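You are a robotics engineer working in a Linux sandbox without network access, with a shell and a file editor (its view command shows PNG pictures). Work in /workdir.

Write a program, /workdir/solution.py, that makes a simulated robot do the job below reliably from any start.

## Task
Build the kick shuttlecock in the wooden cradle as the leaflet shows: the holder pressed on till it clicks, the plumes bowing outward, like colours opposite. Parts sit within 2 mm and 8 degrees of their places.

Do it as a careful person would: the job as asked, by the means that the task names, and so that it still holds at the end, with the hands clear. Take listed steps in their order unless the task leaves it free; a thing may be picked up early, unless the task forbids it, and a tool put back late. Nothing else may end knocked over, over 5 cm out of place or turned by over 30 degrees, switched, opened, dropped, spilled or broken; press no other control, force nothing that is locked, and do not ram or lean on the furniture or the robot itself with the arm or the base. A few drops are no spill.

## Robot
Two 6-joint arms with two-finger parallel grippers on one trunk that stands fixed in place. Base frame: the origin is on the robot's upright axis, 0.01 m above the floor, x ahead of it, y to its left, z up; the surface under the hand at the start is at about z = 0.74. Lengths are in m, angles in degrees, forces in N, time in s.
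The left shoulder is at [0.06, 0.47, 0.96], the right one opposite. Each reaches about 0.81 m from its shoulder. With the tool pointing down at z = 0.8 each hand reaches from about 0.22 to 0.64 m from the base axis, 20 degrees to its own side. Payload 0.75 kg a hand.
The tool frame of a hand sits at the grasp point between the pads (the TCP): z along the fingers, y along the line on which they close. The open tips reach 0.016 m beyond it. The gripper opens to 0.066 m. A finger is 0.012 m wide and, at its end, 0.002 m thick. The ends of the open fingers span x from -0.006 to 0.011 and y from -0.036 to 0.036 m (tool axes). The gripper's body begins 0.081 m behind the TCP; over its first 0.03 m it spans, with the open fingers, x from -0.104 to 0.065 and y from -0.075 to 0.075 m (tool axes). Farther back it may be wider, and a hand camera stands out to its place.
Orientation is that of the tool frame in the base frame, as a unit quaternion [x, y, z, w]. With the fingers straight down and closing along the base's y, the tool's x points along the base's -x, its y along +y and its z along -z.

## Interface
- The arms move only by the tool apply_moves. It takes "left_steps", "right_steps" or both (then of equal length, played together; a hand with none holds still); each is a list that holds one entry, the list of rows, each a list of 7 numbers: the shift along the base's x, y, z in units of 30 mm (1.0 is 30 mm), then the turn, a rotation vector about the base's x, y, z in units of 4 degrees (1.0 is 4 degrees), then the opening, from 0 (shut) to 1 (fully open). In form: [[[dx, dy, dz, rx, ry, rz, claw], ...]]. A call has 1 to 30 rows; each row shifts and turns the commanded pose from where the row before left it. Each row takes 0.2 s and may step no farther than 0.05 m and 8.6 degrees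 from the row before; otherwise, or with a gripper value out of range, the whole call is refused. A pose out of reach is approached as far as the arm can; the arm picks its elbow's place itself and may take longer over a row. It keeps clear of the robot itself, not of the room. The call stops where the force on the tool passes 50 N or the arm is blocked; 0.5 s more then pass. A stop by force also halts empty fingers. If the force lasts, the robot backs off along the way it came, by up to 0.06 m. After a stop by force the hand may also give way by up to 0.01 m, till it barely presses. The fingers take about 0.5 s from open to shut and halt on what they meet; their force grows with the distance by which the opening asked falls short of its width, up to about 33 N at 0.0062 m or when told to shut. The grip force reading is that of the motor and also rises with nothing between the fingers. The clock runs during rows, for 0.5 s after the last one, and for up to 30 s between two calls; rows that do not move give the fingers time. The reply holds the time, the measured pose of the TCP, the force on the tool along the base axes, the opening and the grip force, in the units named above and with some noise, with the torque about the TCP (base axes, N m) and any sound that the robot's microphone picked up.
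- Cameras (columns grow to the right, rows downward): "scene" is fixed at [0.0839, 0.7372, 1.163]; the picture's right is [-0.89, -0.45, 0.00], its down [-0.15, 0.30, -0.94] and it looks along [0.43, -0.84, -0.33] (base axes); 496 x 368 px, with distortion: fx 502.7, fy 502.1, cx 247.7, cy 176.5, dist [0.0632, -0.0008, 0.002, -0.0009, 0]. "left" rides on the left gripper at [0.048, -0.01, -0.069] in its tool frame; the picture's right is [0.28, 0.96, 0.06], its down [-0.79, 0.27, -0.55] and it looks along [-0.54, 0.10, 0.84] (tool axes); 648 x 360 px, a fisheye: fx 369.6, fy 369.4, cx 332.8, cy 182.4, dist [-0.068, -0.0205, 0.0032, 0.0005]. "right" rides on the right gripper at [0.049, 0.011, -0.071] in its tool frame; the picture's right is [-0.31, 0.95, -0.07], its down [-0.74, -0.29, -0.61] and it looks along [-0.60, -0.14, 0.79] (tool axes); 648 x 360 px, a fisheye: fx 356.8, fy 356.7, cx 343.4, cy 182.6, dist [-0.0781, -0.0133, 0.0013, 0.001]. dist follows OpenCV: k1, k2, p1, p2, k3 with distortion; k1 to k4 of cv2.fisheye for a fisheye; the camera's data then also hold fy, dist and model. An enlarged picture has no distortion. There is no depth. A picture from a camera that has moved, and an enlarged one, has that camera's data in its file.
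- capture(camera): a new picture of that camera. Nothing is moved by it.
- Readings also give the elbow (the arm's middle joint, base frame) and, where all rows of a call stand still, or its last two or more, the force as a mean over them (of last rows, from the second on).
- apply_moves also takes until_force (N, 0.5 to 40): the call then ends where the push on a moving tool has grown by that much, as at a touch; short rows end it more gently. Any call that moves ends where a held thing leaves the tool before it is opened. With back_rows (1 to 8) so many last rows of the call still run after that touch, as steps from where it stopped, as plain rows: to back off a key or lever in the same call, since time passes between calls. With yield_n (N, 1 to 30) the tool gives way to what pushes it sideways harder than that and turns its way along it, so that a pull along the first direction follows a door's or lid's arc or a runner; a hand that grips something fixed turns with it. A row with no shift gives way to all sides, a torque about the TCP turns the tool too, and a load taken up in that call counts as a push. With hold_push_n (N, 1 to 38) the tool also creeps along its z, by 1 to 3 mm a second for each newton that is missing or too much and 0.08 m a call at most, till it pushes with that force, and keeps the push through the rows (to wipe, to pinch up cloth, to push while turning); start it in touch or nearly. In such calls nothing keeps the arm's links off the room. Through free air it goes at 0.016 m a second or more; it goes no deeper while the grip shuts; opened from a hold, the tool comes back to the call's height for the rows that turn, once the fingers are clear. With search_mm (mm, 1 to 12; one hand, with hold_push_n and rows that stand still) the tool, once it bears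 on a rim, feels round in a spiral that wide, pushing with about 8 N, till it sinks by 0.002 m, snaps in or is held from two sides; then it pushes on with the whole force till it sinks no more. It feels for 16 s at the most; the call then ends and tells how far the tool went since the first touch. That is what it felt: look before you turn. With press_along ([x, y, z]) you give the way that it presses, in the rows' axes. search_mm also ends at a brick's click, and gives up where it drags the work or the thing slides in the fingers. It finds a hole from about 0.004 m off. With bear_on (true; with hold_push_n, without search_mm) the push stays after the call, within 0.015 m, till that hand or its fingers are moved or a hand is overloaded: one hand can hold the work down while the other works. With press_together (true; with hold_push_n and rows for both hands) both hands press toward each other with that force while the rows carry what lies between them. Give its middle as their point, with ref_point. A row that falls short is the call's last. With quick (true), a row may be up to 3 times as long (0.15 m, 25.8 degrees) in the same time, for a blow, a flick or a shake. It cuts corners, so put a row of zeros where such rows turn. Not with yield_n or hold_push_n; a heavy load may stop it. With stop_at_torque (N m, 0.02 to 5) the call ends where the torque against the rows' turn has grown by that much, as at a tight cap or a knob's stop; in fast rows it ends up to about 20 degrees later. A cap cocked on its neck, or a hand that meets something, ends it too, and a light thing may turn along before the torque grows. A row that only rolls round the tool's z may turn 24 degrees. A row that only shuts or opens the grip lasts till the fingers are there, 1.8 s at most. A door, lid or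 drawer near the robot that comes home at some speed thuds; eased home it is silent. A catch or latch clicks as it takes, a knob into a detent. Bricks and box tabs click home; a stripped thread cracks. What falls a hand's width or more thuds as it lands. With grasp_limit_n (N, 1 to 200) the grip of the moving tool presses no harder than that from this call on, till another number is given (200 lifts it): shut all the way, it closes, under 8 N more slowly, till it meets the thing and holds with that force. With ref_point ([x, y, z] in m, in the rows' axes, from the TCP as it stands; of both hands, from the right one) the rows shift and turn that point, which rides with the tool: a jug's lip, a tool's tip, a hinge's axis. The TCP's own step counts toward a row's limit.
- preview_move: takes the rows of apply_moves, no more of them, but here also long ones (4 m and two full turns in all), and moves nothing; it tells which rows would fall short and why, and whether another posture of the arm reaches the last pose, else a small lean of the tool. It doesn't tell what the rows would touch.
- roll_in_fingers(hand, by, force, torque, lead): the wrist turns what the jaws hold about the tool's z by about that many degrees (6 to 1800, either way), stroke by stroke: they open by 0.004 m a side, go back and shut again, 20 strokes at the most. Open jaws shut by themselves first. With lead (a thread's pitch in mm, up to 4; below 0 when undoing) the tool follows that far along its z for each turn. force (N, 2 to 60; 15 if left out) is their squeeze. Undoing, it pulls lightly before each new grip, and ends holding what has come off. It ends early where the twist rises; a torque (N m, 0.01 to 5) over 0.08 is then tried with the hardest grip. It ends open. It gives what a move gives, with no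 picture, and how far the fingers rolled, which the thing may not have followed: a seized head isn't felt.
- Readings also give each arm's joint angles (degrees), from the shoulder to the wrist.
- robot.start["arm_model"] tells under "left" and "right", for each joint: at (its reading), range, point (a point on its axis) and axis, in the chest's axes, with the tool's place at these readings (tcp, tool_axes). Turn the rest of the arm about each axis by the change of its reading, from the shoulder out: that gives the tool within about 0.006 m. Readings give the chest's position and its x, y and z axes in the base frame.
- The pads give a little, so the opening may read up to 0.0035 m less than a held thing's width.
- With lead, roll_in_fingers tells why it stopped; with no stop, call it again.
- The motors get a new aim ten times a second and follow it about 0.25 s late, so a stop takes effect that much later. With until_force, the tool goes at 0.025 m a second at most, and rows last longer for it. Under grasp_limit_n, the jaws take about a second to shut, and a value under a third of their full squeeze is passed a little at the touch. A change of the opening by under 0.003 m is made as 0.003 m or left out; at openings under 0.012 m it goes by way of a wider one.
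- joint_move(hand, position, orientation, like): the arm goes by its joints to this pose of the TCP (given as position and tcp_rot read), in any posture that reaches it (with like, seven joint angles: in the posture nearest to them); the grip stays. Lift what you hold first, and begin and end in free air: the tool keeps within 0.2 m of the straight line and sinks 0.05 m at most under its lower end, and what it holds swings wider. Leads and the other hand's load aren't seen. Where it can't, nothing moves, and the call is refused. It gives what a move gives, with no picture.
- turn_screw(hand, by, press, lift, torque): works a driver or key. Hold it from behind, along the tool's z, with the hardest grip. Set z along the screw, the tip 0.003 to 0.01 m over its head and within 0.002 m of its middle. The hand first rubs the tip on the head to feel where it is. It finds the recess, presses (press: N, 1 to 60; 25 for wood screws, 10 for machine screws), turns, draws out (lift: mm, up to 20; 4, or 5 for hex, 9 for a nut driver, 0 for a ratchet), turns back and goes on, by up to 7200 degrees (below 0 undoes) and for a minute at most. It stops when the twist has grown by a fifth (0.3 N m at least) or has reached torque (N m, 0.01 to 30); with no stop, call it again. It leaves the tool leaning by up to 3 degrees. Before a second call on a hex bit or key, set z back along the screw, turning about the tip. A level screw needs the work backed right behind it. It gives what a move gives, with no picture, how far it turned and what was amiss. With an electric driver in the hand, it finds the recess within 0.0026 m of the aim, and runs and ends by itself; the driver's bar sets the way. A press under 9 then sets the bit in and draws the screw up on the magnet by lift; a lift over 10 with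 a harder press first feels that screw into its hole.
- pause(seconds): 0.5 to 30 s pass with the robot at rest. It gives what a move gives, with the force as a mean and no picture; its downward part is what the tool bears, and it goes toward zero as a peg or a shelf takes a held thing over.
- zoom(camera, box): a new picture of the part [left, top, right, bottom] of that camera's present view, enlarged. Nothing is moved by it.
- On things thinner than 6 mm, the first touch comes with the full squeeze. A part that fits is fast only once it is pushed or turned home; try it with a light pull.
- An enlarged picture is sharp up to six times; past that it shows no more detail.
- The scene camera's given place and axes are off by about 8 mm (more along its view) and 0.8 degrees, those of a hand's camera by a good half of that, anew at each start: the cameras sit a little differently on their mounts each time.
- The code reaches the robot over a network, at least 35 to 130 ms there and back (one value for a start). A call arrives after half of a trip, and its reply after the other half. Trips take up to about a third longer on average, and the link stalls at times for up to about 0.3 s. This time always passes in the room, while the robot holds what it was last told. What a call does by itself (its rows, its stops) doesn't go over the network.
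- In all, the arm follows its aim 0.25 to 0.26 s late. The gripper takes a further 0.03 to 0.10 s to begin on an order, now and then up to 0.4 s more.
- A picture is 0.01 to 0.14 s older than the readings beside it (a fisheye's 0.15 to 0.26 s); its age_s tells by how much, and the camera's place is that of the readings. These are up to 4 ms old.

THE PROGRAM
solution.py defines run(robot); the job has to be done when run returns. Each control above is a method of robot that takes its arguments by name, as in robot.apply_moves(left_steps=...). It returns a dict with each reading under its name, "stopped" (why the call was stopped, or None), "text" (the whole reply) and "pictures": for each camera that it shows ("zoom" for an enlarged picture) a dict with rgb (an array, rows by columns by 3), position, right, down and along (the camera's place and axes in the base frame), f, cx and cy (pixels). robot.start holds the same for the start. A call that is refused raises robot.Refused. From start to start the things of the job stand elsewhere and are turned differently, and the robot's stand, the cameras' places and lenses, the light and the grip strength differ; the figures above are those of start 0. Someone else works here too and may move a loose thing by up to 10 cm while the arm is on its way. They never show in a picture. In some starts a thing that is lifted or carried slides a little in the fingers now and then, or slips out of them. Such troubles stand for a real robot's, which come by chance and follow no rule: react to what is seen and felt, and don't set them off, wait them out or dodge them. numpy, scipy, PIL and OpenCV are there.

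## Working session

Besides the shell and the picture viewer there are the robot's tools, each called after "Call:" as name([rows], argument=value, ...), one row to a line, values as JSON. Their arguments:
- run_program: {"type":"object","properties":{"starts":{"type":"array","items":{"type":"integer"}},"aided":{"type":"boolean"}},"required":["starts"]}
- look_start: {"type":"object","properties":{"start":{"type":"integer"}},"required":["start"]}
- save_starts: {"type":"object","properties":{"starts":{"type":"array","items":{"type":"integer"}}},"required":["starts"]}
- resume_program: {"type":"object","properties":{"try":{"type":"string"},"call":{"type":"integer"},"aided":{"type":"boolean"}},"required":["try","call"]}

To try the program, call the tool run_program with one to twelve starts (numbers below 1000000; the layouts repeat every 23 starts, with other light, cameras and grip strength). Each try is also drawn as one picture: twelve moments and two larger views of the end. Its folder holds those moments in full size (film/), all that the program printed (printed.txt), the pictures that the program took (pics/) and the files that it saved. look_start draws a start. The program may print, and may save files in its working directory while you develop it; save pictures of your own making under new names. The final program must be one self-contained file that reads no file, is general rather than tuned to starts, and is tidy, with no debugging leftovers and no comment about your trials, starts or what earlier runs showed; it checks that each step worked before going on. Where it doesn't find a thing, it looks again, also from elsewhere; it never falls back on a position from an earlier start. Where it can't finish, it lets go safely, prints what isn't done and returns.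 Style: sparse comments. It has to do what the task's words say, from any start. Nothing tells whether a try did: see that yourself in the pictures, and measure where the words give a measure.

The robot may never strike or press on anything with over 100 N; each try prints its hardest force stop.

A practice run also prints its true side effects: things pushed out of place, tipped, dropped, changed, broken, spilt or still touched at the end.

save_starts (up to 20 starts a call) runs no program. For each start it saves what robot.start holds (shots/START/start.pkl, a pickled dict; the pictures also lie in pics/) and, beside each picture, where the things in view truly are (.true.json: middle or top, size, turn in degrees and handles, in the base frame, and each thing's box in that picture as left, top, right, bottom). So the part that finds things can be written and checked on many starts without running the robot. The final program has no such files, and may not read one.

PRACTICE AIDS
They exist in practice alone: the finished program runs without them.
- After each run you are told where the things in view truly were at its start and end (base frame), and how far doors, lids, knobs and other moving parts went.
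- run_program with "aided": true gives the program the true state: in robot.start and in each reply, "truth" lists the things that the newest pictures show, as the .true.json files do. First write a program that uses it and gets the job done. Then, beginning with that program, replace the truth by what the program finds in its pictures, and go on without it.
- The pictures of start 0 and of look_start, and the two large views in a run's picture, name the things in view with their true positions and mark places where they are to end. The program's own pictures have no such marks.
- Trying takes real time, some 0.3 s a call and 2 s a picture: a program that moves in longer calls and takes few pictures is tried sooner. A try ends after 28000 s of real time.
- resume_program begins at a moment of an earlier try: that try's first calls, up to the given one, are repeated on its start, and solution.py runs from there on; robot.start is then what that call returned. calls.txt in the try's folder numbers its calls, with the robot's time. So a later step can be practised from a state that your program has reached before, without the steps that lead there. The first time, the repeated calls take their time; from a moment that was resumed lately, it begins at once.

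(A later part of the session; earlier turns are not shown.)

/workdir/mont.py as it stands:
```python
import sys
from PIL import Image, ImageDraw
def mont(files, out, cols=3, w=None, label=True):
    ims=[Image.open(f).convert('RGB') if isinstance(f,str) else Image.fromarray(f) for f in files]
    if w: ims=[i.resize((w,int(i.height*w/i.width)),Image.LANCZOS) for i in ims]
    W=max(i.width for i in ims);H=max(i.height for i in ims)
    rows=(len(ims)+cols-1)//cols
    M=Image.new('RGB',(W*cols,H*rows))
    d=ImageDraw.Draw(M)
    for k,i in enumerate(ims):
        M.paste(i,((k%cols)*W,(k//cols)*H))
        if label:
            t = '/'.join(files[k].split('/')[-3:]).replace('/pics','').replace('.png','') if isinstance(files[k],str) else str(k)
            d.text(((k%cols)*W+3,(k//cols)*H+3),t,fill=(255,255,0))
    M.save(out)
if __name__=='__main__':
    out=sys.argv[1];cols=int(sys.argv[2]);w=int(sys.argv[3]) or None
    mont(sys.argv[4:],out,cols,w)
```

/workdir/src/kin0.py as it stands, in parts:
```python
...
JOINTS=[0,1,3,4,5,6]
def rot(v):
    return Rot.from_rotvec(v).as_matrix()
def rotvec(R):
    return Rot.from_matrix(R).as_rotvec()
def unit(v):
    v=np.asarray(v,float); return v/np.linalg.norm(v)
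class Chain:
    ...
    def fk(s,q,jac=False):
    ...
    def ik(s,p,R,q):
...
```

```bash
cd /workdir && cat > an1.py <<'EOF'
import sys; sys.path.insert(0,'src')
from kin0 import *
np.set_printoptions(suppress=True,linewidth=200)
log=pickle.load(open('runs/006_start0/log.pkl','rb'))
st=log[0][1]
ch={s:Chain(st,s) for s in ('left','right')}
for e in log[1:120]:
    if e[0]=='move':
        _,side,q,r=e
        pc,Rc=ch[side].fk(q)
        qm=np.radians(r[side+'_joint angles'])[JOINTS]
        pf,Rf=ch[side].fk(qm)
        pr=np.array(r[side+'_position']);Rr=Rot.from_quat(r[side+'_tcp_rot']).as_matrix()
        print(side,np.degrees(q).round(0),'read-cmd',((pr-pc)*1e3).round(1),np.degrees(rotvec(Rr@Rc.T)).round(1),'fk-read',((pf-pr)*1e3).round(1),np.degrees(rotvec(Rf@Rr.T)).round(1))
from mont import mont
Z=[e for e in log if e[0] in('zoom','zoom2')]
for e in Z[:2]+Z[-1:]:print({k:(v if k!='rgb' else v.shape) for k,v in e[2]['pictures']['zoom'].items()})
mont([e[2]['pictures']['zoom']['rgb'] for e in Z[:5]+Z[-1:]],'v/a.png',3,500)
EOF
python an1.py
```

```text
left [53. 21. 72.  0. 89. 52.] read-cmd [0.5 0.1 0. ] [-0.  -0.2 -0.1] fk-read [ 0.  -0.1  0.1] [-0.   0.   0.1]
left [-10.  21.  72.   0.  89.  52.] read-cmd [ 1.1 -0.8 -4.5] [0.1 0.5 0. ] fk-read [ 0.4 -0.1  0. ] [-0. -0. -0.]
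right [ 45.  55.  28.  11.  77. 104.] read-cmd [ 0.6 -1.5 -4.8] [-1.8 -0.4 -0.3] fk-read [-0.3 -0.   0.2] [ 0.1  0.1 -0. ]
right [ 27.  24.  78.  15.  52. -76.] read-cmd [ -1.6   1.4 -12.1] [-0.   2.8  0.7] fk-read [0.2 0.5 0.8] [ 0.1 -0.1  0. ]
right [ 27.  24.  78.  15.  52. -76.] read-cmd [ -1.8  -2.  -11.6] [-0.3  2.8  0.7] fk-read [-0.   0.4  0.1] [ 0.  -0.1  0. ]
right [ 56.  13. 100.  -9.  38.  59.] read-cmd [ 1.4 -1.9 -6.5] [-1.  -0.1 -0. ] fk-read [ 0.4 -0.2 -0. ] [-0.  -0.1 -0.1]
right [38. 30. 71. 16. 60.  7.] read-cmd [-4.1 -2.3 -4.3] [-0.1  0.7 -0. ] fk-read [-0.2 -0.2  0.2] [-0.  -0.  -0.1]
right [38. 30. 71. 16. 60.  7.] read-cmd [-0.5 -1.9 -5.5] [-0.2  0.6 -0.2] fk-read [ 0.  -0.3 -0.1] [ 0.  -0.   0.1]
right [ 68.  19.  89. -18.  45.  96.] read-cmd [ 2.4 -1.2 -8.9] [-1.3 -0.2 -0.3] fk-read [-0.2  0.4  0.1] [-0.1 -0.1  0.1]
right [ 42.  39.  63.   6.  56. -10.] read-cmd [-3.8 -2.2 -5.2] [-0.1  0.9  0.3] fk-read [0.3 0.1 0.1] [ 0.  -0.1  0. ]
right [ 42.  39.  63.   6.  56. -10.] read-cmd [-1.4 -1.7 -6. ] [0.  0.9 0.5] fk-read [ 0.4 -0.2 -0.1] [ 0.  -0.  -0.1]
right [37. 49. 29. 18. 92. 60.] read-cmd [-1.8 -0.  -3.7] [-1.  -0.1  0.1] fk-read [-0.4  0.7  0.1] [ 0.1  0.1 -0.1]
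right [47. 13. 99. -2. 43. -1.] read-cmd [ 1.3 -2.  -5.7] [-0.   1.2 -0.1] fk-read [-0.6  0.1 -0.6] [-0.1  0.1 -0.1]
right [47. 13. 99. -2. 43. -1.] read-cmd [-2.6 -3.9 -6.7] [-0.5  1.4  0.4] fk-read [-0.1  0.   0.1] [ 0.1  0.1 -0.1]
right [ 39.  30.  61.   1.  74. -34.] read-cmd [-3.  -0.1 -3.6] [0.3 1.8 0.1] fk-read [ 0.1 -0.  -0.4] [-0.1 -0.   0. ]
right [48. 32. 76. -0. 51. 47.] read-cmd [ 1.9 -2.1  1.8] [ 0.1 -0.3  0. ] fk-read [-0.3 -0.1 -0.5] [-0.1  0.1  0. ]
right [48. 32. 76. -0. 51. 47.] read-cmd [-1.7 -4.  -6.4] [-0.9  0.3 -0.2] fk-read [-0.3  0.3 -0.4] [-0.  0. -0.]
right [ 43.  41.  53.   9.  71. -13.] read-cmd [-3.8 -0.7 -4.2] [-0.   1.1 -0. ] fk-read [-0.2 -0.2  0. ] [-0.1  0.1  0.1]
right [ 56.  18.  86. -10.  50.  75.] read-cmd [ 2.5 -0.7 -9.2] [-1.3 -0.1 -0. ] fk-read [ 0.1 -0.4 -0.5] [-0.1  0.  -0. ]
right [ 56.  18.  86. -10.  50.  75.] read-cmd [-0.5 -0.3 -6.5] [-0.9 -0.2 -0.3] fk-read [-0.3  0.1  0.6] [ 0.1 -0.1  0.1]
right [ 39.  27.  64.  -2.  75. -27.] read-cmd [-2.7  0.2 -1.7] [0.5 1.7 0.2] fk-read [-0.4  0.2 -0.3] [-0.1  0.1  0. ]
right [36. 40. 44. 15. 83. 42.] read-cmd [-2.8  0.5 -3.6] [-0.7 -0.1  0.3] fk-read [ 0.3 -0.4 -0.1] [ 0.  0. -0.]
right [36. 40. 44. 15. 83. 42.] read-cmd [ 0.5  0.1 -6.8] [-0.4  0.  -0.6] fk-read [ 0.2 -0.3  0.3] [0.  0.1 0. ]
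right [42. 41. 53.  4. 77. -9.] read-cmd [ 0.9 -1.7  2.7] [ 0.9  0.6 -0.3] fk-read [-0.4  0.4 -0.2] [-0.  0.  0.]
right [ 32.  28.  63.   5.  73. -52.] read-cmd [ -0.2   2.8 -10.9] [0.1 2.5 0.3] fk-read [-0.   0.2 -0. ] [-0.  0. -0.]
right [ 32.  28.  63.   5.  73. -52.] read-cmd [-1.3 -0.5 -8.5] [-0.   2.3  0.4] fk-read [-0.1  0.1 -0.1] [0.  0.1 0. ]
right [ 46.  39.  51.   5.  64. 105.] read-cmd [-0.7 -3.  -5.5] [-1.9  0.  -0.5] fk-read [-0.2  0.4 -0.2] [-0.1  0.   0. ]
right [41. 25. 70. 16. 67. 24.] read-cmd [ -0.6   2.2 -11.6] [-0.7  0.7 -0.3] fk-read [0.2 0.3 0.4] [-0.  -0.1 -0. ]
right [41. 25. 70. 16. 67. 24.] read-cmd [-1.9 -0.  -6.1] [-0.2  0.5 -0.6] fk-read [ 0.   0.2 -0.1] [-0.   0.   0.1]
right [ 45.  44.  46.   4.  70. 120.] read-cmd [ 0.1 -2.4 -5.2] [-2.3  0.1 -0.4] fk-read [-0.3  0.3 -0.2] [-0.   0.1 -0. ]
right [41. 41. 57. 15. 62. 76.] read-cmd [ -3.7   1.1 -15.3] [-1.8  0.7 -0.9] fk-read [0.2 0.3 0.1] [ 0.1 -0.1 -0. ]
right [41. 41. 57. 15. 62. 76.] read-cmd [ -4.1  -0.9 -15.3] [-1.9  0.9 -0.3] fk-read [-0.1  0.3  0.2] [ 0. -0. -0.]
right [ 52.  18. 104.  -9.  24.  66.] read-cmd [ 0.8 -2.7 -6.8] [-0.8  0.4 -1. ] fk-read [0.5 0.2 0.8] [ 0.1 -0.  -0. ]
right [40. 46. 37. 17. 87. 53.] read-cmd [-3.6  0.1 -4.1] [-1.  -0.1 -0.8] fk-read [-0.1  0.3  0.4] [ 0.  -0.1  0.1]
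right [40. 46. 37. 17. 87. 53.] read-cmd [ -2.   -0.1 -12.7] [-1.3  0.8 -0.5] fk-read [ 0.4 -0.4 -0.2] [-0.  -0.1 -0. ]
right [34.  9. 83. -0. 89. 34.] read-cmd [-0.3  4.3 -2.8] [-0.3  0.1 -0.2] fk-read [-0.2  0.2 -0. ] [-0.   0.1  0. ]
right [-10.   9.  83.  -0.  89.  34.] read-cmd [ 1.2 -0.6 -3.3] [-0.2  0.3 -0.1] fk-read [-0.1  0.5 -0.2] [0.  0.1 0. ]
left [ 34.   5. 107.   7.  42. -28.] read-cmd [ 0.7  1.8 -4.2] [-0.1  1.9 -0.1] fk-read [ 0.  -0.4  0.3] [-0.1 -0.  -0.1]
left [ 26.  10. 105.  20.  41. -41.] read-cmd [-5.   1.2  1. ] [-0.5  1.5 -0.4] fk-read [-0.2 -0.2  0. ] [ 0.   0.2 -0.1]
left [ 26.  10. 105.  20.  41. -41.] read-cmd [-1.6  1.8 -0.1] [-0.6  1.2 -0.6] fk-read [0.1 0.3 0.4] [-0.  0. -0.]
left [42. 21. 79.  7. 57. 61.] read-cmd [-0.2  4.1 -1.4] [0.3 0.  0.6] fk-read [-0.2 -0.1  0.6] [-0.1 -0.  -0. ]
left [ 27.  27.  70.  23.  83. -21.] read-cmd [-2.7 -0.8  0.4] [-0.3  1.1  0.2] fk-read [-0.  -0.1  0.2] [-0.   0.  -0.1]
left [ 27.  27.  70.  23.  83. -21.] read-cmd [ 1.1  0.1 -1.8] [-0.6  1.2  0.5] fk-read [-0.  -0.1  0.1] [ 0. -0.  0.]
left [ 33.  50.  21.  10. 106. -13.] read-cmd [ 0.4  1.1 -1.3] [-0.6  1.5  0. ] fk-read [ 0.2  0.2 -0.2] [ 0.   0.1 -0. ]
left [ 53.  27.  75. -16.  67.  23.] read-cmd [ 0.8  1.5 -9.5] [ 0.5  1.6 -0.2] fk-read [-0.3 -0.3 -0. ] [-0.1 -0.  -0.1]
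left [ 53.  27.  75. -16.  67.  23.] read-cmd [-1.8  1.6 -8.2] [ 0.4  1.4 -0.5] fk-read [0.2 0.2 0.5] [ 0.  -0.1  0. ]
left [ 28.  37.  66.  23.  72. -29.] read-cmd [-2.8  1.   0.6] [-0.3  1.3  0.2] fk-read [-0.1 -0.1  0.8] [-0.1 -0.1 -0.1]
left [ 57.  43.  39. -13.  83. 111.] read-cmd [ 1.1  1.  -2.4] [ 1.3 -0.3 -0.1] fk-read [-0.5 -0.2 -0.3] [ 0.1  0.1 -0. ]
left [ 57.  43.  39. -13.  83. 111.] read-cmd [ 0.8 -1.5 -4.4] [ 1.1 -0.6  0.1] fk-read [ 0.  -0.1  0.4] [-0. -0. -0.]
left [39. 17. 94. 12. 41. 53.] read-cmd [-1.7 -1.9 -7.1] [0.7 0.5 0.1] fk-read [ 0.1 -0.1  0.3] [ 0.   0.1 -0. ]
left [ 64.  43.  52. -24.  80.  98.] read-cmd [ 0.7  2.5 -0.3] [ 0.8 -0.2 -0.2] fk-read [0.5 0.1 0.3] [-0.   0.   0.1]
left [ 64.  43.  52. -24.  80.  98.] read-cmd [-1.   1.3 -4. ] [ 1.1 -0.2 -0.5] fk-read [0.5 0.1 0.4] [ 0.  -0.1  0.1]
left [ 34.  16.  93.  15.  52. -41.] read-cmd [-1.7 -2.2 -5.4] [ 0.2  2.3 -0.6] fk-read [ 0.1  0.  -0.1] [ 0.   0.  -0.1]
{'position': array([0.4704, 0.0313, 1.0091]), 'right': array([0.9575, 0.1409, 0.2517]), 'down': array([ 0.0592, -0.9501,  0.3063]), 'along': array([ 0.2822, -0.2784, -0.918 ]), 'f': 302.9, 'cx': 344.6, 'cy': 329.0, 'age_s': 0.209, 'rgb': (648, 648, 3)}
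{'position': array([ 0.5168, -0.2565,  0.9997]), 'right': array([-0.972 ,  0.2108, -0.1038]), 'down': array([0.0075, 0.4695, 0.8829]), 'along': array([ 0.2348,  0.8574, -0.4579]), 'f': 302.9, 'cx': 344.6, 'cy': 329.0, 'age_s': 0.201, 'rgb': (648, 648, 3)}
{'position': array([0.4543, 0.0996, 0.9802]), 'right': array([0.9073, 0.2424, 0.3437]), 'down': array([ 0.05  , -0.8735,  0.4842]), 'along': array([ 0.4176, -0.4221, -0.8046]), 'f': 151.1, 'cx': 323.8, 'cy': 323.8, 'age_s': 0.203, 'rgb': (648, 648, 3)}
```

View /workdir/v/a.png

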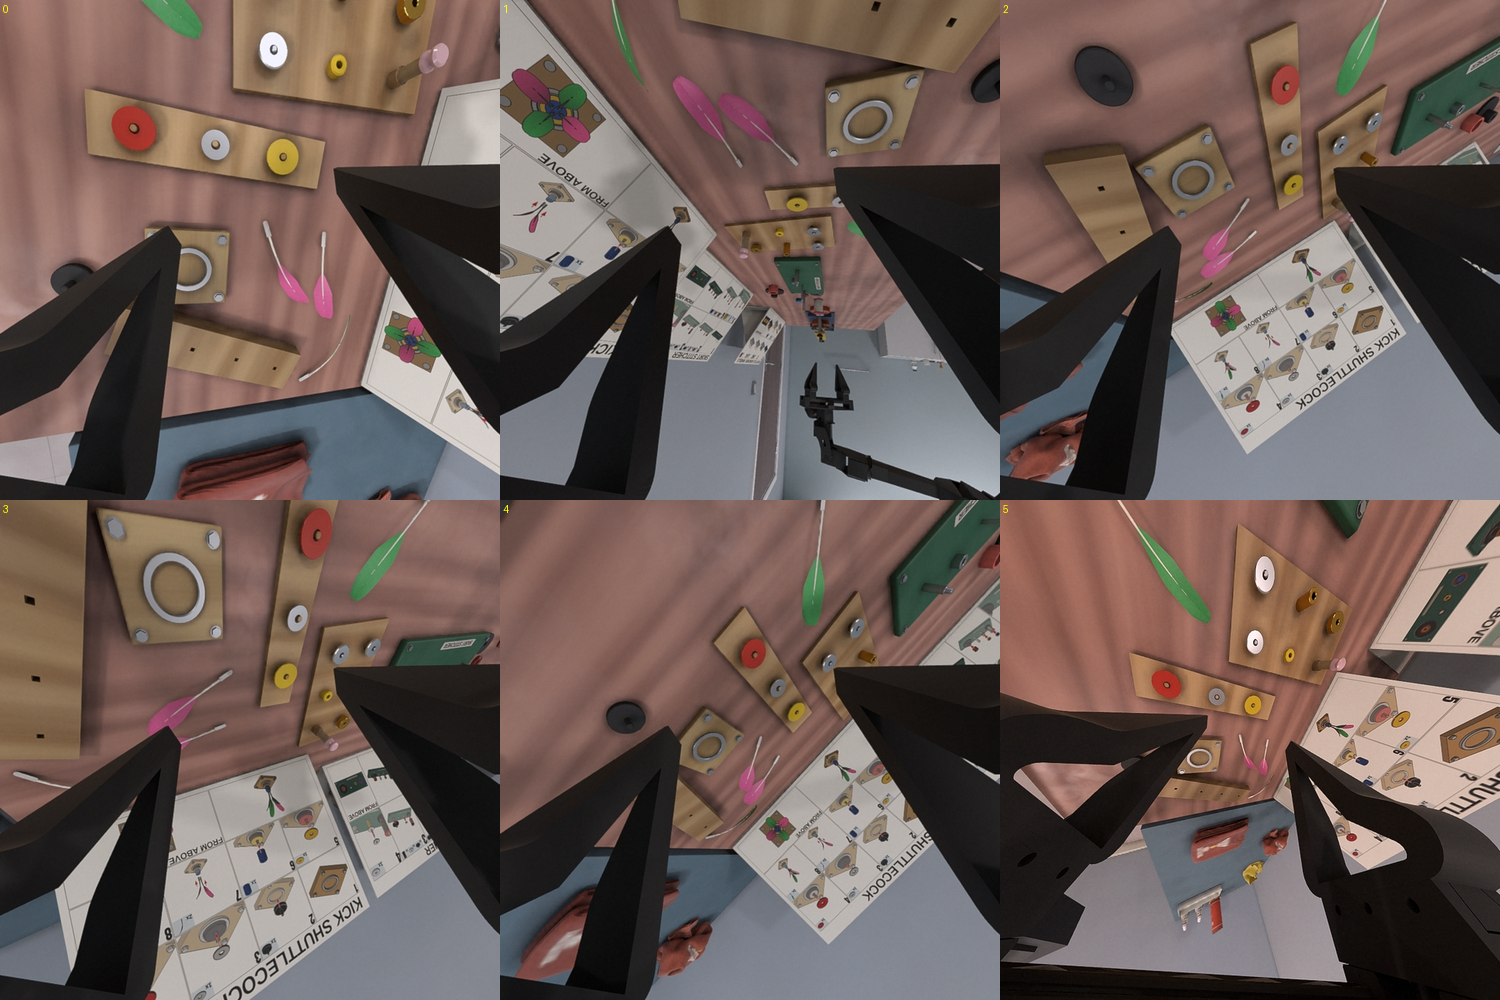

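```bash
cd /workdir && cat > sfm.py <<'EOF'
import sys; sys.path.insert(0,'src')
from kin0 import *
import cv2
from scipy.optimize import least_squares
from scipy.sparse import lil_matrix
np.set_printoptions(suppress=True,linewidth=200)
run=sys.argv[1]
log=pickle.load(open(f'runs/{run}/log.pkl','rb'))
st=log[0][1]
V=[]
for e in log:
    if e[0]=='move': last=e
    if e[0]=='zoom':
        p=e[2]['pictures']['zoom']; V.append(dict(side=e[1],pic=p,qc=last[2],r=last[3]))
sift=cv2.SIFT_create(contrastThreshold=0.02)
for v in V:
    p=v['pic'];g=cv2.cvtColor(p['rgb'],cv2.COLOR_RGB2GRAY)
    v['g']=g
for side in('left','right'):
    mx=np.percentile([v['g'] for v in V if v['side']==side],80,axis=0)
    mask=cv2.erode((mx>60).astype(np.uint8),np.ones((15,15)))
    for v in V:
        if v['side']!=side: continue
        p=v['pic']
        k,d=sift.detectAndCompute(v['g'],mask)
        keep=[i for i,x in enumerate(k) if x.size<12]
        v['uv']=(np.array([k[i].pt for i in keep])-0.25-[p['cx'],p['cy']])/p['f'];d=d[keep];v['d']=np.sqrt(d/d.sum(1,keepdims=True))
        v['R']=Rot.from_matrix(np.array([p['right'],p['down'],p['along']]).T).as_matrix();v['c']=p['position']
par={}
def find(a):
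    while par.setdefault(a,a)!=a: a=par[a]
    return a
bf=cv2.BFMatcher()
for i,a in enumerate(V):
    for j,b in enumerate(V[:i]):
        m=[x[0] for x in bf.knnMatch(a['d'],b['d'],k=2) if x[0].distance<0.75*x[1].distance]
        if len(m)<20: continue
        A=a['uv'][[x.queryIdx for x in m]];B=b['uv'][[x.trainIdx for x in m]]
        E,inl=cv2.findEssentialMat(A,B,np.eye(3),cv2.RANSAC,0.999,1/300)
        if inl.sum()<20: continue
        for x,k in zip(m,inl.ravel()):
            if k: par[find((i,x.queryIdx))]=find((j,x.trainIdx))
T={}
for k in list(par): T.setdefault(find(k),[]).append(k)
T=[t for t in T.values() if len(t)>=3 and len({i for i,_ in t})==len(t)]
X=[];obs=[]
for t in T:
    A=np.zeros((3,3));b=np.zeros(3)
    for i,k in t:
        d=V[i]['R']@unit(np.r_[V[i]['uv'][k],1]);M=np.eye(3)-np.outer(d,d);A+=M;b+=M@V[i]['c']
    x=np.linalg.solve(A,b)
    ok=all((V[i]['R']@unit(np.r_[V[i]['uv'][k],1]))@unit(x-V[i]['c'])>np.cos(0.1) for i,k in t)
    if ok and np.linalg.norm(x-[.5,0,.75])<1:
        obs+=[(i,len(X),*V[i]['uv'][k]) for i,k in t];X.append(x)
X=np.array(X);obs=np.array(obs);ci=obs[:,0].astype(int);pi=obs[:,1].astype(int);uv=obs[:,2:]
print(len(X),len(obs),np.bincount(ci))
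R=np.array([v['R'] for v in V]);C=np.array([v['c'] for v in V]);R0=R.copy();C0=C.copy();n=len(V)
def skew(v):
    S=np.zeros(v.shape[:-1]+(3,3));S[...,0,1]=-v[...,2];S[...,0,2]=v[...,1];S[...,1,2]=-v[...,0];return S-np.swapaxes(S,-1,-2)
import scipy.sparse as sp, scipy.sparse.linalg as spl
for it in range(40):
    D=X[pi]-C[ci];Y=np.einsum('nji,nj->ni',R[ci],D)
    r=(Y[:,:2]/Y[:,2:]-uv)*303
    s=max(0.4,10*0.75**it);w=1/np.sqrt(1+(r**2).sum(1)/s**2)
    P=np.zeros((len(r),2,3));P[:,0,0]=P[:,1,1]=1/Y[:,2];P[:,:,2]=-Y[:,:2]/Y[:,2:]**2;P*=303*w[:,None,None]
    JX=P@np.swapaxes(R[ci],1,2);J=np.concatenate([JX@skew(D),-JX,JX],2)
    cols=np.concatenate([ci[:,None]*6+np.arange(6),6*n+pi[:,None]*3+np.arange(3)],1)
    J=sp.csr_matrix((J.ravel(),(np.repeat(np.arange(2*len(r)),9),np.repeat(cols,2,0).ravel())))
    pw=np.r_[np.tile([1/.1]*3+[1/.02]*3,n),np.full(X.size,1.)]**2
    pr=np.r_[np.c_[rotvec(R@np.swapaxes(R0,1,2)),C-C0].ravel(),np.zeros(X.size)]
    d=-spl.spsolve((J.T@J+sp.diags(pw)).tocsc(),J.T@(r*w[:,None]).ravel()+pw*pr)
    dc=d[:6*n].reshape(n,6);R=rot(dc[:,:3])@R;C=C+dc[:,3:];X=X+d[6*n:].reshape(-1,3)
print('median px',np.median(np.linalg.norm(r,axis=1)))
for v,a,b,k in zip(V,R,C,range(n)): v['Rs']=a;v['Cs']=b;v['n']=int(((ci==k)&(w>0.5)).sum()); del v['d']
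pickle.dump((st,V,X),open(f'runs/{run}/sfm.pkl','wb'))
EOF
cat > an2.py <<'EOF'
import sys; sys.path.insert(0,'src')
from kin0 import *
from scipy.optimize import least_squares
np.set_printoptions(suppress=True,linewidth=200)
st,V,X=pickle.load(open(f'runs/{sys.argv[1]}/sfm.pkl','rb'))
ch={s:Chain(st,s) for s in ('left','right')}
V=[v for v in V if v['n']>40]
M={}
for s in ch:
    L=[]
    for v in V:
        if v['side']==s:
            Rt=Rot.from_quat(v['r'][s+'_tcp_rot']).as_matrix();L.append(np.r_[rotvec(Rt.T@v['R']),Rt.T@(v['c']-v['r'][s+'_position'])])
    M[s]=np.mean(L,0);print(s,M[s],np.std(L,0))
    for v in V:
        if v['side']==s:
            Rt=v['R']@rot(M[s][:3]).T; v['q']=ch[s].ik(v['c']-Rt@M[s][3:],Rt,v['qc'])
def res(x,show=False):
    out=[]
    for v in V:
        s=v['side'];y=x[7:19] if s=='left' else x[19:31]
        p,R=ch[s].fk(v['q']+y[:6])
        c=p+R@(M[s][3:]+y[9:12]);Rc=R@rot(y[6:9])@rot(M[s][:3])
        G=rot(x[:3]);cs=(1+x[6])*G@(v['Cs']-[.5,0,.75])+[.5,0,.75]+x[3:6]
        e=np.r_[(cs-c)*1e3,np.degrees(rotvec(G@v['Rs']@Rc.T))*6]
        if show: print(s,v['n'],np.degrees(v['q']).round(0),e[:3].round(1),(e[3:]/6).round(2))
        out.append(e)
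    pr=np.r_[np.tile(np.r_[[1/.05]*6,[1/.01]*3,[1/.005]*3],2)]*x[7:]
    return np.r_[np.ravel(out),pr]
x=least_squares(res,np.zeros(31),loss='soft_l1').x
res(x,len(sys.argv)>2)
print('rms',np.sqrt((res(x)[:-24].reshape(-1,6)**2).mean(0)))
print(x[:7])
for y in (x[7:19],x[19:]):print(np.degrees(y[:6]).round(2),np.degrees(y[6:9]).round(2),(y[9:]*1e3).round(1))
EOF
time python sfm.py 006_start0 && python an2.py 006_start0 1; python sfm.py 006_start2 && python an2.py 006_start2
```

```text
1360 8269 [ 53 194 214 315 196 306 176 266 361 281 276 202 317 245 323 272 103 317  68  93 222 174 152 143 180 146 129 194 108 236 146 235 132  24  86 180 140 215 206  96 186 141 125  95]
median px 0.19078178724414396
left [-0.45515669 -0.42054369  1.22985072  0.04717126 -0.01028586 -0.06920138] [0.00152545 0.00126894 0.00109883 0.00016802 0.00019027 0.00016072]
right [-0.50761184 -0.57248178  1.83344636  0.04972533  0.01078936 -0.07040414] [0.00106609 0.00126136 0.00092057 0.00020076 0.00015203 0.00013932]
right 41 [ 45.  57.  26.   9.  78. 105.] [-1.  -0.1 -0.3] [-0.01 -0.07 -0.11]
right 163 [ 26.  26.  77.  16.  54. -77.] [ 0.2 -0.1  0.4] [ 0.06  0.04 -0.02]
right 182 [ 56.  14. 100. -10.  38.  60.] [0.5 0.  0.3] [-0.02 -0.03  0.08]
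right 289 [38. 31. 71. 16. 60.  7.] [0.  0.4 0.1] [ 0.   -0.02 -0.02]
right 167 [ 68.  20.  89. -19.  46.  97.] [-0.   0.   0.3] [-0.05 -0.02  0.07]
right 271 [ 42.  40.  64.   7.  56. -11.] [-0.3 -0.2 -0.4] [ 0.01 -0.03  0.01]
right 160 [37. 48. 30. 17. 91. 60.] [-0.3 -0.2 -0.1] [ 0.01  0.07 -0.05]
right 233 [ 46.  13. 100.  -0.  43.  -3.] [ 0.5 -0.1 -0.3] [-0.01 -0.09  0.05]
right 315 [ 38.  31.  61.   3.  75. -35.] [-0.5  0.  -0.2] [ 0.02 -0.02 -0.01]
right 259 [48. 32. 77. -1. 51. 47.] [ 0.2 -0.4 -0.1] [ 0.   -0.02  0.04]
right 243 [ 43.  41.  54.   9.  71. -14.] [-0.2 -0.4 -0.3] [-0.01  0.01  0.01]
right 172 [ 56.  19.  87. -11.  49.  76.] [ 0.2 -0.2  0.5] [ 0.01 -0.03  0.07]
right 278 [ 39.  27.  63.  -1.  76. -28.] [-0.4  0.  -0.4] [ 0.03 -0.04  0.03]
right 203 [37. 40. 45. 14. 82. 42.] [ 0.3 -0.1  0.6] [0.05 0.08 0.03]
right 282 [41. 41. 54.  5. 77. -9.] [-0.1  0.  -0.3] [-0.01 -0.01 -0.  ]
right 232 [ 32.  29.  62.   6.  74. -53.] [0.3 0.2 0.1] [0.05 0.01 0.  ]
right 85 [ 46.  39.  51.   3.  65. 106.] [0.2 0.1 0.3] [ 0.03  0.04 -0.03]
right 282 [41. 25. 71. 16. 66. 24.] [-0.3  0.3  0.1] [-0.05  0.18  0.06]
right 50 [ 46.  45.  44.   2.  72. 121.] [ 0.1  0.1 -0.1] [-0.03  0.05 -0.06]
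right 66 [41. 42. 58. 14. 62. 78.] [0.4 0.2 0.1] [-0.02  0.04 -0.06]
right 191 [ 52.  19. 104. -11.  24.  68.] [ 0.3 -0.2  0.4] [ 0.02 -0.02  0.05]
right 137 [40. 47. 38. 16. 87. 53.] [-0.3 -0.1 -0.1] [ 0.02  0.04 -0.04]
left 129 [ 33.   6. 106.   9.  44. -30.] [ 0.2 -0.2 -0.6] [-0.02 -0.05 -0.05]
left 123 [ 26.  10. 105.  22.  43. -43.] [ 0.9  0.  -0.4] [-0.09 -0.24  0.05]
left 149 [42. 20. 80.  7. 57. 62.] [0.1 0.1 0.2] [-0.05  0.03  0.  ]
left 124 [ 26.  28.  69.  24.  83. -21.] [-0.1 -0.   0.3] [-0.01  0.04 -0.  ]
left 105 [ 32.  54.  14.  12. 110. -12.] [ 3.7 -2.   2.1] [ 0.1   0.11 -0.05]
left 168 [ 53.  27.  75. -15.  67.  22.] [-0.1  0.2 -0.2] [ 0.03 -0.01 -0.01]
left 89 [ 28.  37.  66.  24.  73. -29.] [-0.4  0.4 -0.2] [-0.01  0.02 -0.02]
left 201 [ 57.  44.  37. -14.  84. 111.] [-0.4  0.2 -0.5] [-0.01 -0.03  0.03]
left 121 [39. 18. 94. 11. 41. 54.] [0.2 0.1 0.4] [-0.02  0.01 -0.01]
left 201 [ 64.  43.  52. -24.  81.  98.] [-0.  -0.1 -0.1] [ 0.02 -0.05  0.05]
left 106 [ 34.  18.  91.  16.  54. -41.] [-0.1  0.1 -0. ] [-0.   -0.04 -0.04]
left 62 [35. 43. 35. 18. 94. 57.] [-0.3  1.  -0.3] [0.01 0.04 0.01]
left 156 [ 64.  46.  52. -23.  76.  60.] [ 0.2 -0.2 -0.4] [ 0.04 -0.05  0.05]
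left 111 [ 46.  20.  88.  -5.  46. 110.] [ 0.1 -0.1  0.2] [-0.03  0.01  0.01]
left 198 [46. 26. 81. -3. 53. 50.] [ 0.1 -0.2  0.2] [-0.08 -0.11  0.1 ]
left 183 [ 51.  42.  51. -15.  77.  43.] [-0.1  0.   0.3] [0.02 0.06 0.04]
left 78 [29. 51. 43. 26. 85. -9.] [-0.9  0.2  0. ] [ 0.02  0.05 -0.01]
left 161 [ 49.  15. 105. -13.  31.  73.] [-0.2  0.2  0.5] [-0.01  0.05 -0.04]
left 122 [ 41.  10.  94.  -8.  55. -25.] [-0.  -0.2 -0.1] [-0.   -0.02 -0.04]
left 98 [ 42.  11. 103.  -6.  39. -26.] [ 0.3  0.2 -0.4] [-0.02 -0.01 -0.05]
left 69 [ 51.  48.  46. -23.  79. -37.] [-0.7  0.2 -0.4] [ 0.03 -0.   -0.03]
rms [0.66777415 0.39574492 0.44744088 0.21138248 0.38708521 0.27287633]
[ 0.00440394 -0.01710124 -0.00110487  0.00986873  0.00010423  0.00877709 -0.02056753]
[ 0.26 -0.14 -0.24 -0.19 -2.19  0.92] [-0.19 -0.23 -0.07] [-3.5  4.5  1.5]
[-0.86 -0.24 -0.12  1.81 -0.92 -0.7 ] [-0.48 -0.89 -0.05] [-5.7  1.7  3.4]
1338 7470 [ 48 181 220 295 181 231 144 232 305 239 259 230 292 260 280 257  87 272  34  91 244 159 179 169 170 106 115 191  94 188 130 200 126   8  59 222  82 164 196  46 168 163 117  36]
median px 0.1931944711815719
left [-0.60087467 -0.38988035  1.26976357  0.04518729 -0.0154519  -0.06582986] [0.00129755 0.00114494 0.00100334 0.00019859 0.00023351 0.00016715]
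right [-0.40629288 -0.61463841  1.68065301  0.05108463  0.0164426  -0.07087083] [0.00142466 0.00117331 0.00083433 0.0001295  0.00015589 0.0002113 ]
rms [0.38881499 0.42603984 0.40520721 0.18865352 0.29378018 0.28771742]
[ 0.00071054 -0.01758158  0.0399231   0.00373048  0.00777218 -0.00192589 -0.00731537]
[-0.27  0.58 -0.4  -0.75  1.74  0.88] [-0.23  0.6  -0.01] [-1.5 -1.6  5.1]
[ 0.88  0.33  0.01 -1.03 -1.48 -5.91] [ 0.34 -0.16 -0.15] [ 0.6  5.2 -0.1]
real	0m50.829s
user	0m52.562s
sys	0m1.617s
```

Call:
save_starts(starts=[23,24,46,47,27,31])

```text
shots/23: start.pkl, pics/000_scene.true.json, pics/000_right.true.json, pics/000_left.true.json
shots/24: start.pkl, pics/000_scene.true.json, pics/000_right.true.json, pics/000_left.true.json
shots/46: start.pkl, pics/000_scene.true.json, pics/000_right.true.json, pics/000_left.true.json
shots/47: start.pkl, pics/000_scene.true.json, pics/000_right.true.json, pics/000_left.true.json
shots/27: start.pkl, pics/000_scene.true.json, pics/000_right.true.json, pics/000_left.true.json
shots/31: start.pkl, pics/000_scene.true.json, pics/000_right.true.json, pics/000_left.true.json
```

```bash
cd /workdir && python - <<'EOF'
import pickle,glob,json,os
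import numpy as np
from scipy.spatial.transform import Rotation as Rot
np.set_printoptions(suppress=True,precision=3,linewidth=200)
from mont import mont
S=[0,23,46,1,24,47,4,27,8,31]
D={s:pickle.load(open(f'shots/{s}/start.pkl','rb')) for s in S}
for s in S:
    d=D[s]
    f=f'shots/{s}/pics/000_scene.true.json'
    if os.path.exists(f):
        T=json.load(open(f))['things']
        print(s,' | '.join(f"{t['name'][:9]} {t['centre'][0]:.2f},{t['centre'][1]:.2f},{t['centre'][2]:.3f} y{t['yaw']:.0f} t{t['tilt']}" for t in T if t['name'] in ('rubber foot','pink plume','green plume','feather holder','peg board','feather block')))
sizes={}
for f in sorted(glob.glob('shots/*/pics/000_scene.true.json')):
    for t in json.load(open(f))['things']:
        sizes.setdefault(t['name'],set()).add(tuple(t['size']))
for k in ('rubber foot','pink plume','green plume','feather holder','steel washer','red disc','yellow disc','feather block','peg board'):print(k,sizes[k])
for side in ('left','right'):
  L=[]
  for f in sorted(glob.glob('shots/*/start.pkl')):
    d=pickle.load(open(f,'rb'));p=d['pictures'][side];R=Rot.from_quat(d[side+'_tcp_rot']).as_matrix()
    L.append(np.r_[R.T@(p['position']-d[side+'_position']),R.T@p['along'],R.T@p['right'],p['f'],p['rgb'].shape[:2],d['arm_model'][side]['point'][1]])
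  print(np.min(L,0));print(np.max(L,0))
EOF
```

```text
0 rubber fo 0.36,-0.08,0.753 y-109 t0 | pink plum 0.59,-0.06,0.743 y7 t76 | green plu 0.41,0.19,0.743 y28 t76 | pink plum 0.65,-0.07,0.743 y-14 t76 | green plu 0.67,-0.19,0.743 y123 t76 | feather h 0.27,-0.20,0.753 y111 t0 | peg board 0.49,0.07,0.752 y-90 t0 | feather b 0.50,-0.17,0.751 y-110 t0
23 rubber fo 0.36,-0.08,0.753 y-109 t0 | pink plum 0.59,-0.06,0.743 y7 t76 | green plu 0.41,0.19,0.743 y28 t76 | pink plum 0.65,-0.07,0.743 y-14 t76 | green plu 0.67,-0.19,0.745 y128 t79 | feather h 0.27,-0.20,0.753 y111 t0 | feather b 0.50,-0.17,0.751 y-110 t0 | peg board 0.49,0.07,0.752 y-90 t0
46 rubber fo 0.36,-0.08,0.753 y-109 t0 | pink plum 0.59,-0.06,0.743 y7 t76 | green plu 0.41,0.19,0.743 y29 t76 | pink plum 0.64,-0.07,0.745 y-9 t79 | green plu 0.67,-0.19,0.745 y128 t79 | feather h 0.27,-0.20,0.753 y111 t0 | feather b 0.50,-0.17,0.751 y-110 t0 | peg board 0.49,0.07,0.752 y-90 t0
1 rubber fo 0.28,-0.19,0.763 y-87 t0 | pink plum 0.46,0.07,0.754 y66 t79 | green plu 0.50,-0.15,0.763 y50 t91 | pink plum 0.34,-0.10,0.754 y-174 t79 | green plu 0.58,-0.13,0.753 y94 t76 | feather h 0.27,-0.02,0.763 y48 t0 | feather b 0.43,-0.22,0.761 y-111 t0 | peg board 0.44,-0.01,0.762 y-100 t0
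24 rubber fo 0.28,-0.19,0.763 y-87 t0 | pink plum 0.46,0.07,0.753 y61 t76 | green plu 0.50,-0.15,0.763 y50 t91 | pink plum 0.34,-0.10,0.754 y-175 t79 | green plu 0.58,-0.13,0.753 y94 t76 | feather h 0.27,-0.02,0.763 y48 t0 | feather b 0.43,-0.22,0.761 y-111 t0 | peg board 0.44,-0.01,0.762 y-100 t0
47 rubber fo 0.28,-0.19,0.763 y-87 t0 | pink plum 0.46,0.07,0.754 y65 t79 | green plu 0.50,-0.15,0.763 y50 t91 | pink plum 0.34,-0.10,0.754 y-175 t79 | green plu 0.58,-0.13,0.754 y99 t79 | feather h 0.27,-0.02,0.763 y48 t0 | feather b 0.43,-0.22,0.761 y-111 t0 | peg board 0.44,-0.01,0.762 y-100 t0
4 rubber fo 0.45,0.09,0.767 y102 t0 | pink plum 0.32,-0.01,0.758 y-44 t79 | green plu 0.34,0.17,0.758 y-16 t79 | pink plum 0.50,-0.02,0.763 y16 t85 | green plu 0.59,-0.04,0.763 y32 t85 | feather h 0.37,0.05,0.767 y7 t0 | feather b 0.41,-0.21,0.784 y-117 t90 | peg board 0.52,-0.01,0.766 y-106 t0
27 rubber fo 0.45,0.09,0.767 y102 t0 | pink plum 0.32,-0.01,0.758 y-44 t79 | green plu 0.34,0.17,0.758 y-16 t79 | pink plum 0.50,-0.02,0.763 y16 t85 | green plu 0.59,-0.04,0.763 y32 t85 | feather h 0.37,0.05,0.767 y7 t0 | feather b 0.41,-0.21,0.784 y-117 t90 | peg board 0.52,-0.01,0.766 y-106 t0
8 rubber fo 0.41,0.32,0.759 y67 t0 | pink plum 0.48,-0.08,0.739 y75 t65 | green plu 0.32,-0.05,0.747 y172 t73 | pink plum 0.63,0.14,0.751 y129 t79 | green plu 0.59,0.09,0.751 y-77 t79 | feather h 0.32,0.09,0.759 y-37 t0 | feather b 0.51,0.01,0.776 y-91 t90 | peg board 0.43,0.23,0.758 y-69 t0
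31 rubber fo 0.41,0.32,0.759 y67 t0 | pink plum 0.48,-0.08,0.741 y84 t67 | green plu 0.33,-0.05,0.749 y-180 t77 | pink plum 0.63,0.14,0.751 y129 t79 | green plu 0.59,0.09,0.751 y-77 t79 | feather h 0.32,0.09,0.759 y-37 t0 | peg board 0.43,0.23,0.758 y-69 t0 | feather b 0.51,0.01,0.776 y-91 t90
rubber foot {(0.036, 0.036, 0.025), (0.04, 0.04, 0.028), (0.035, 0.035, 0.024), (0.04, 0.04, 0.027), (0.038, 0.038, 0.026), (0.037, 0.037, 0.025), (0.037, 0.037, 0.026), (0.039, 0.039, 0.027)}
pink plume {(0.048, 0.025, 0.129), (0.044, 0.023, 0.118), (0.048, 0.026, 0.13), (0.045, 0.024, 0.122), (0.05, 0.026, 0.134), (0.046, 0.025, 0.124), (0.047, 0.025, 0.127), (0.049, 0.026, 0.132), (0.046, 0.024, 0.124), (0.045, 0.024, 0.121), (0.05, 0.026, 0.133), (0.049, 0.026, 0.131), (0.047, 0.025, 0.126)}
green plume {(0.048, 0.025, 0.129), (0.044, 0.023, 0.118), (0.048, 0.026, 0.13), (0.045, 0.024, 0.122), (0.05, 0.026, 0.134), (0.046, 0.025, 0.124), (0.047, 0.025, 0.127), (0.049, 0.026, 0.132), (0.046, 0.024, 0.124), (0.045, 0.024, 0.121), (0.05, 0.026, 0.133), (0.049, 0.026, 0.131), (0.047, 0.025, 0.126)}
feather holder {(0.023, 0.023, 0.025), (0.022, 0.022, 0.024), (0.024, 0.024, 0.026), (0.025, 0.025, 0.027)}
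steel washer {(0.03, 0.03, 0.002), (0.026, 0.026, 0.002), (0.027, 0.027, 0.002), (0.028, 0.028, 0.002), (0.029, 0.029, 0.002)}
red disc {(0.037, 0.037, 0.003), (0.033, 0.033, 0.003), (0.036, 0.036, 0.003), (0.035, 0.035, 0.003), (0.038, 0.038, 0.003)}
yellow disc {(0.037, 0.037, 0.003), (0.033, 0.033, 0.003), (0.036, 0.036, 0.003), (0.035, 0.035, 0.003), (0.038, 0.038, 0.003)}
feather block {(0.06, 0.24, 0.022), (0.059, 0.236, 0.022), (0.061, 0.244, 0.022), (0.06, 0.239, 0.022), (0.059, 0.235, 0.022), (0.063, 0.253, 0.023), (0.062, 0.249, 0.023), (0.062, 0.247, 0.023), (0.058, 0.231, 0.021), (0.063, 0.254, 0.023), (0.056, 0.223, 0.02), (0.063, 0.251, 0.023), (0.061, 0.245, 0.022)}
peg board {(0.054, 0.24, 0.024), (0.053, 0.234, 0.023), (0.057, 0.254, 0.025), (0.056, 0.251, 0.025), (0.055, 0.244, 0.024), (0.053, 0.236, 0.024), (0.056, 0.247, 0.025), (0.057, 0.253, 0.025), (0.05, 0.223, 0.022), (0.055, 0.245, 0.024), (0.053, 0.235, 0.023), (0.056, 0.249, 0.025), (0.052, 0.231, 0.023), (0.054, 0.239, 0.024)}
[  0.044  -0.02   -0.071  -0.643   0.077   0.751   0.173   0.933  -0.09  345.    360.    648.      0.06    0.47    0.   ]
[  0.056  -0.007  -0.065  -0.494   0.206   0.849   0.359   0.985   0.086 406.    360.    648.      0.06    0.47    0.   ]
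[  0.046   0.007  -0.071  -0.647  -0.228   0.747  -0.324   0.946  -0.068 347.7   360.    648.      0.06   -0.47    0.   ]
[  0.057   0.02   -0.064  -0.495  -0.09    0.85   -0.143   0.99    0.093 389.6   360.    648.      0.06   -0.47    0.   ]
```

```bash
cd /workdir && cat > an3.py <<'EOF'
import sys; sys.path.insert(0,'src')
from kin0 import *
from scipy.optimize import least_squares
np.set_printoptions(suppress=True,linewidth=200,precision=3)
st,V,X=pickle.load(open(f'runs/{sys.argv[1]}/sfm.pkl','rb'))
ch={s:Chain(st,s) for s in ('left','right')}
M={}
for s in ch:
    L=[]
    for v in V:
        if v['side']==s:
            Rt=Rot.from_quat(v['r'][s+'_tcp_rot']).as_matrix();L.append(np.r_[rotvec(Rt.T@v['R']),Rt.T@(v['c']-v['r'][s+'_position'])])
    M[s]=np.mean(L,0);prev=ch[s].q0
    for v in V:
        if v['side']==s:
            Rt=v['R']@rot(M[s][:3]).T; v['q']=ch[s].ik(v['c']-Rt@M[s][3:],Rt,v['qc'])
            v['dir']=np.sign(v['q']-prev);prev=v['q']
            p,R,J,P=ch[s].fk(v['q'],True)
            A=J[3:].T
            coms=[(1,(P[1]+P[2])/2,0.8),(2,(P[2]+P[4])/2,0.7),(5,p-0.12*R[:,2],0.7)]
            v['tau']=np.array([sum(m*A[i]@np.cross(c-P[i],[0,0,-9.8]) for k,c,m in coms if k>=i) for i in range(6)])
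V=[v for v in V if v['n']>100 and v['q'][2]>0.3]
for mode in ('none','sag','back','sag+back','sag+sign'):
  def res(x):
    out=[]
    for v in V:
        s=v['side'];y=x[7:31] if s=='left' else x[31:]
        dq=y[:6]+(y[12:18]*v['tau'] if 'sag' in mode else 0)+(y[18:]*v['dir'] if 'back' in mode else 0)+(y[18:]*np.tanh(v['tau']/.1) if 'sign' in mode else 0)
        p,R=ch[s].fk(v['q']+dq)
        c=p+R@(M[s][3:]+y[9:12]);Rc=R@rot(y[6:9])@rot(M[s][:3])
        G=rot(x[:3]);cs=(1+x[6])*G@(v['Cs']-[.5,0,.75])+[.5,0,.75]+x[3:6]
        out.append(np.r_[(cs-c)*1e3,np.degrees(rotvec(G@v['Rs']@Rc.T))*6]/0.3)
    pr=np.r_[np.tile(np.r_[[1/.05]*6,[1/.01]*3,[1/.005]*3,[1/.02]*6,[1/.01]*6],2)]*x[7:]
    return np.r_[np.ravel(out),pr]
  x=least_squares(res,np.zeros(55),method='lm').x
  print(mode,'rms',0.3*np.sqrt((res(x)[:-48].reshape(-1,6)**2).mean(0)),x[:7])
  for y in (x[7:31],x[31:]):print('   ',np.degrees(y[:6]).round(2),(y[9:12]*1e3).round(1),np.degrees(y[12:18]).round(2),np.degrees(y[18:]).round(2))
EOF
python an3.py 006_start0; python an3.py 006_start2
```

```text
none rms [0.271 0.198 0.321 0.196 0.389 0.242] [ 0.005 -0.017 -0.002  0.01   0.     0.008 -0.022]
    [ 0.25 -0.1  -0.3  -0.18 -2.18  0.86] [-3.6  4.7  2.1] [0. 0. 0. 0. 0. 0.] [0. 0. 0. 0. 0. 0.]
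    [-0.89 -0.27 -0.08  1.83 -0.94 -0.7 ] [-5.9  1.8  4.2] [0. 0. 0. 0. 0. 0.] [0. 0. 0. 0. 0. 0.]
sag rms [0.263 0.203 0.31  0.181 0.324 0.228] [ 0.005 -0.018 -0.002  0.01   0.     0.009 -0.022]
    [ 0.26 -0.18 -0.55 -0.21 -2.13  0.88] [-3.6  4.7  1.8] [ 0.    0.01  0.08 -0.18 -0.31  0.  ] [0. 0. 0. 0. 0. 0.]
    [-0.86 -0.32 -0.49  1.8  -0.9  -0.68] [-5.9  1.7  3.9] [ 0.    0.01  0.12 -0.56 -0.18 -0.  ] [0. 0. 0. 0. 0. 0.]
back rms [0.237 0.181 0.322 0.181 0.328 0.215] [ 0.005 -0.018 -0.002  0.01   0.     0.009 -0.021]
    [ 0.24 -0.08 -0.33 -0.21 -2.19  0.86] [-3.5  4.6  1.8] [0. 0. 0. 0. 0. 0.] [-0.    0.01  0.05  0.01  0.05  0.01]
    [-0.9  -0.25 -0.11  1.82 -0.96 -0.71] [-5.8  1.8  3.9] [0. 0. 0. 0. 0. 0.] [-0.    0.01  0.01  0.05  0.03 -0.  ]
sag+back rms [0.239 0.19  0.327 0.158 0.289 0.216] [ 0.005 -0.018 -0.001  0.01   0.     0.009 -0.021]
    [ 0.25 -0.15 -0.66 -0.23 -2.16  0.88] [-3.5  4.6  1.6] [ 0.    0.01  0.11 -0.22 -0.31  0.  ] [-0.01  0.    0.04 -0.01  0.04  0.01]
    [-0.88 -0.32 -0.41  1.81 -0.95 -0.71] [-5.8  1.7  3.9] [ 0.    0.01  0.09 -0.26 -0.07 -0.01] [-0.    0.    0.01  0.03  0.02 -0.  ]
sag+sign rms [0.26  0.206 0.31  0.184 0.308 0.227] [ 0.005 -0.018 -0.002  0.01   0.     0.009 -0.022]
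    [ 0.25 -0.17 -0.61 -0.21 -2.1   0.87] [-3.6  4.6  1.7] [ 0.    0.01  0.1  -0.55  0.11 -0.  ] [ 0.   -0.01 -0.02  0.06 -0.12 -0.  ]
    [-0.87 -0.31 -0.38  1.8  -0.99 -0.68] [-5.8  1.7  3.8] [ 0.    0.01  0.09 -0.01 -0.42 -0.01] [ 0.   -0.01 -0.02 -0.08  0.14 -0.01]
none rms [0.265 0.264 0.313 0.194 0.227 0.199] [ 0.    -0.015  0.041  0.002  0.008 -0.002 -0.008]
    [-0.26  0.37 -0.12 -0.64  1.75  0.9 ] [-1.5 -1.5  4.7] [0. 0. 0. 0. 0. 0.] [0. 0. 0. 0. 0. 0.]
    [ 1.    0.44 -0.09 -1.   -1.39 -5.7 ] [ 0.6  5.2 -1.3] [0. 0. 0. 0. 0. 0.] [0. 0. 0. 0. 0. 0.]
sag rms [0.242 0.246 0.288 0.16  0.193 0.179] [ 0.001 -0.016  0.041  0.002  0.009 -0.001 -0.008]
    [-0.29  0.08 -0.06 -0.72  1.71  0.92] [-1.6 -1.4  5. ] [0.   0.03 0.01 0.23 0.35 0.01] [0. 0. 0. 0. 0. 0.]
    [ 1.05  0.81 -0.2  -1.02 -1.36 -5.67] [ 0.4  5.2 -1.3] [ 0.   -0.04  0.   -0.42 -0.52  0.  ] [0. 0. 0. 0. 0. 0.]
back rms [0.241 0.229 0.296 0.174 0.196 0.162] [ 0.001 -0.015  0.042  0.002  0.009 -0.002 -0.007]
    [-0.27  0.41 -0.04 -0.65  1.65  0.93] [-1.4 -1.5  4.2] [0. 0. 0. 0. 0. 0.] [-0.03 -0.01  0.   -0.01  0.04  0.02]
    [ 1.02  0.45 -0.1  -0.98 -1.4  -5.71] [ 0.5  5.2 -0.9] [0. 0. 0. 0. 0. 0.] [0.01 0.   0.02 0.02 0.03 0.01]
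sag+back rms [0.213 0.229 0.276 0.162 0.167 0.15 ] [ 0.001 -0.016  0.042  0.002  0.009 -0.002 -0.007]
    [-0.29  0.1   0.59 -0.71  1.64  0.94] [-1.4 -1.4  4.6] [ 0.    0.03 -0.19  0.16  0.3   0.  ] [-0.02 -0.02 -0.   -0.    0.05  0.02]
    [ 1.04  0.87 -0.22 -1.01 -1.38 -5.69] [ 0.4  5.2 -1.3] [ 0.   -0.05  0.01 -0.43 -0.43 -0.  ] [ 0.    0.02  0.03 -0.    0.02  0.01]
sag+sign rms [0.242 0.243 0.287 0.161 0.191 0.182] [ 0.001 -0.016  0.041  0.002  0.009 -0.001 -0.008]
    [-0.29  0.09  0.01 -0.71  1.66  0.91] [-1.6 -1.3  5. ] [ 0.    0.03 -0.01  0.16  0.07  0.01] [0.   0.   0.   0.01 0.11 0.01]
    [ 1.05  0.78 -0.15 -1.02 -1.39 -5.68] [ 0.4  5.2 -1.3] [ 0.   -0.04 -0.01 -0.44 -0.63  0.  ] [ 0.    0.03 -0.01  0.    0.06  0.  ]
```

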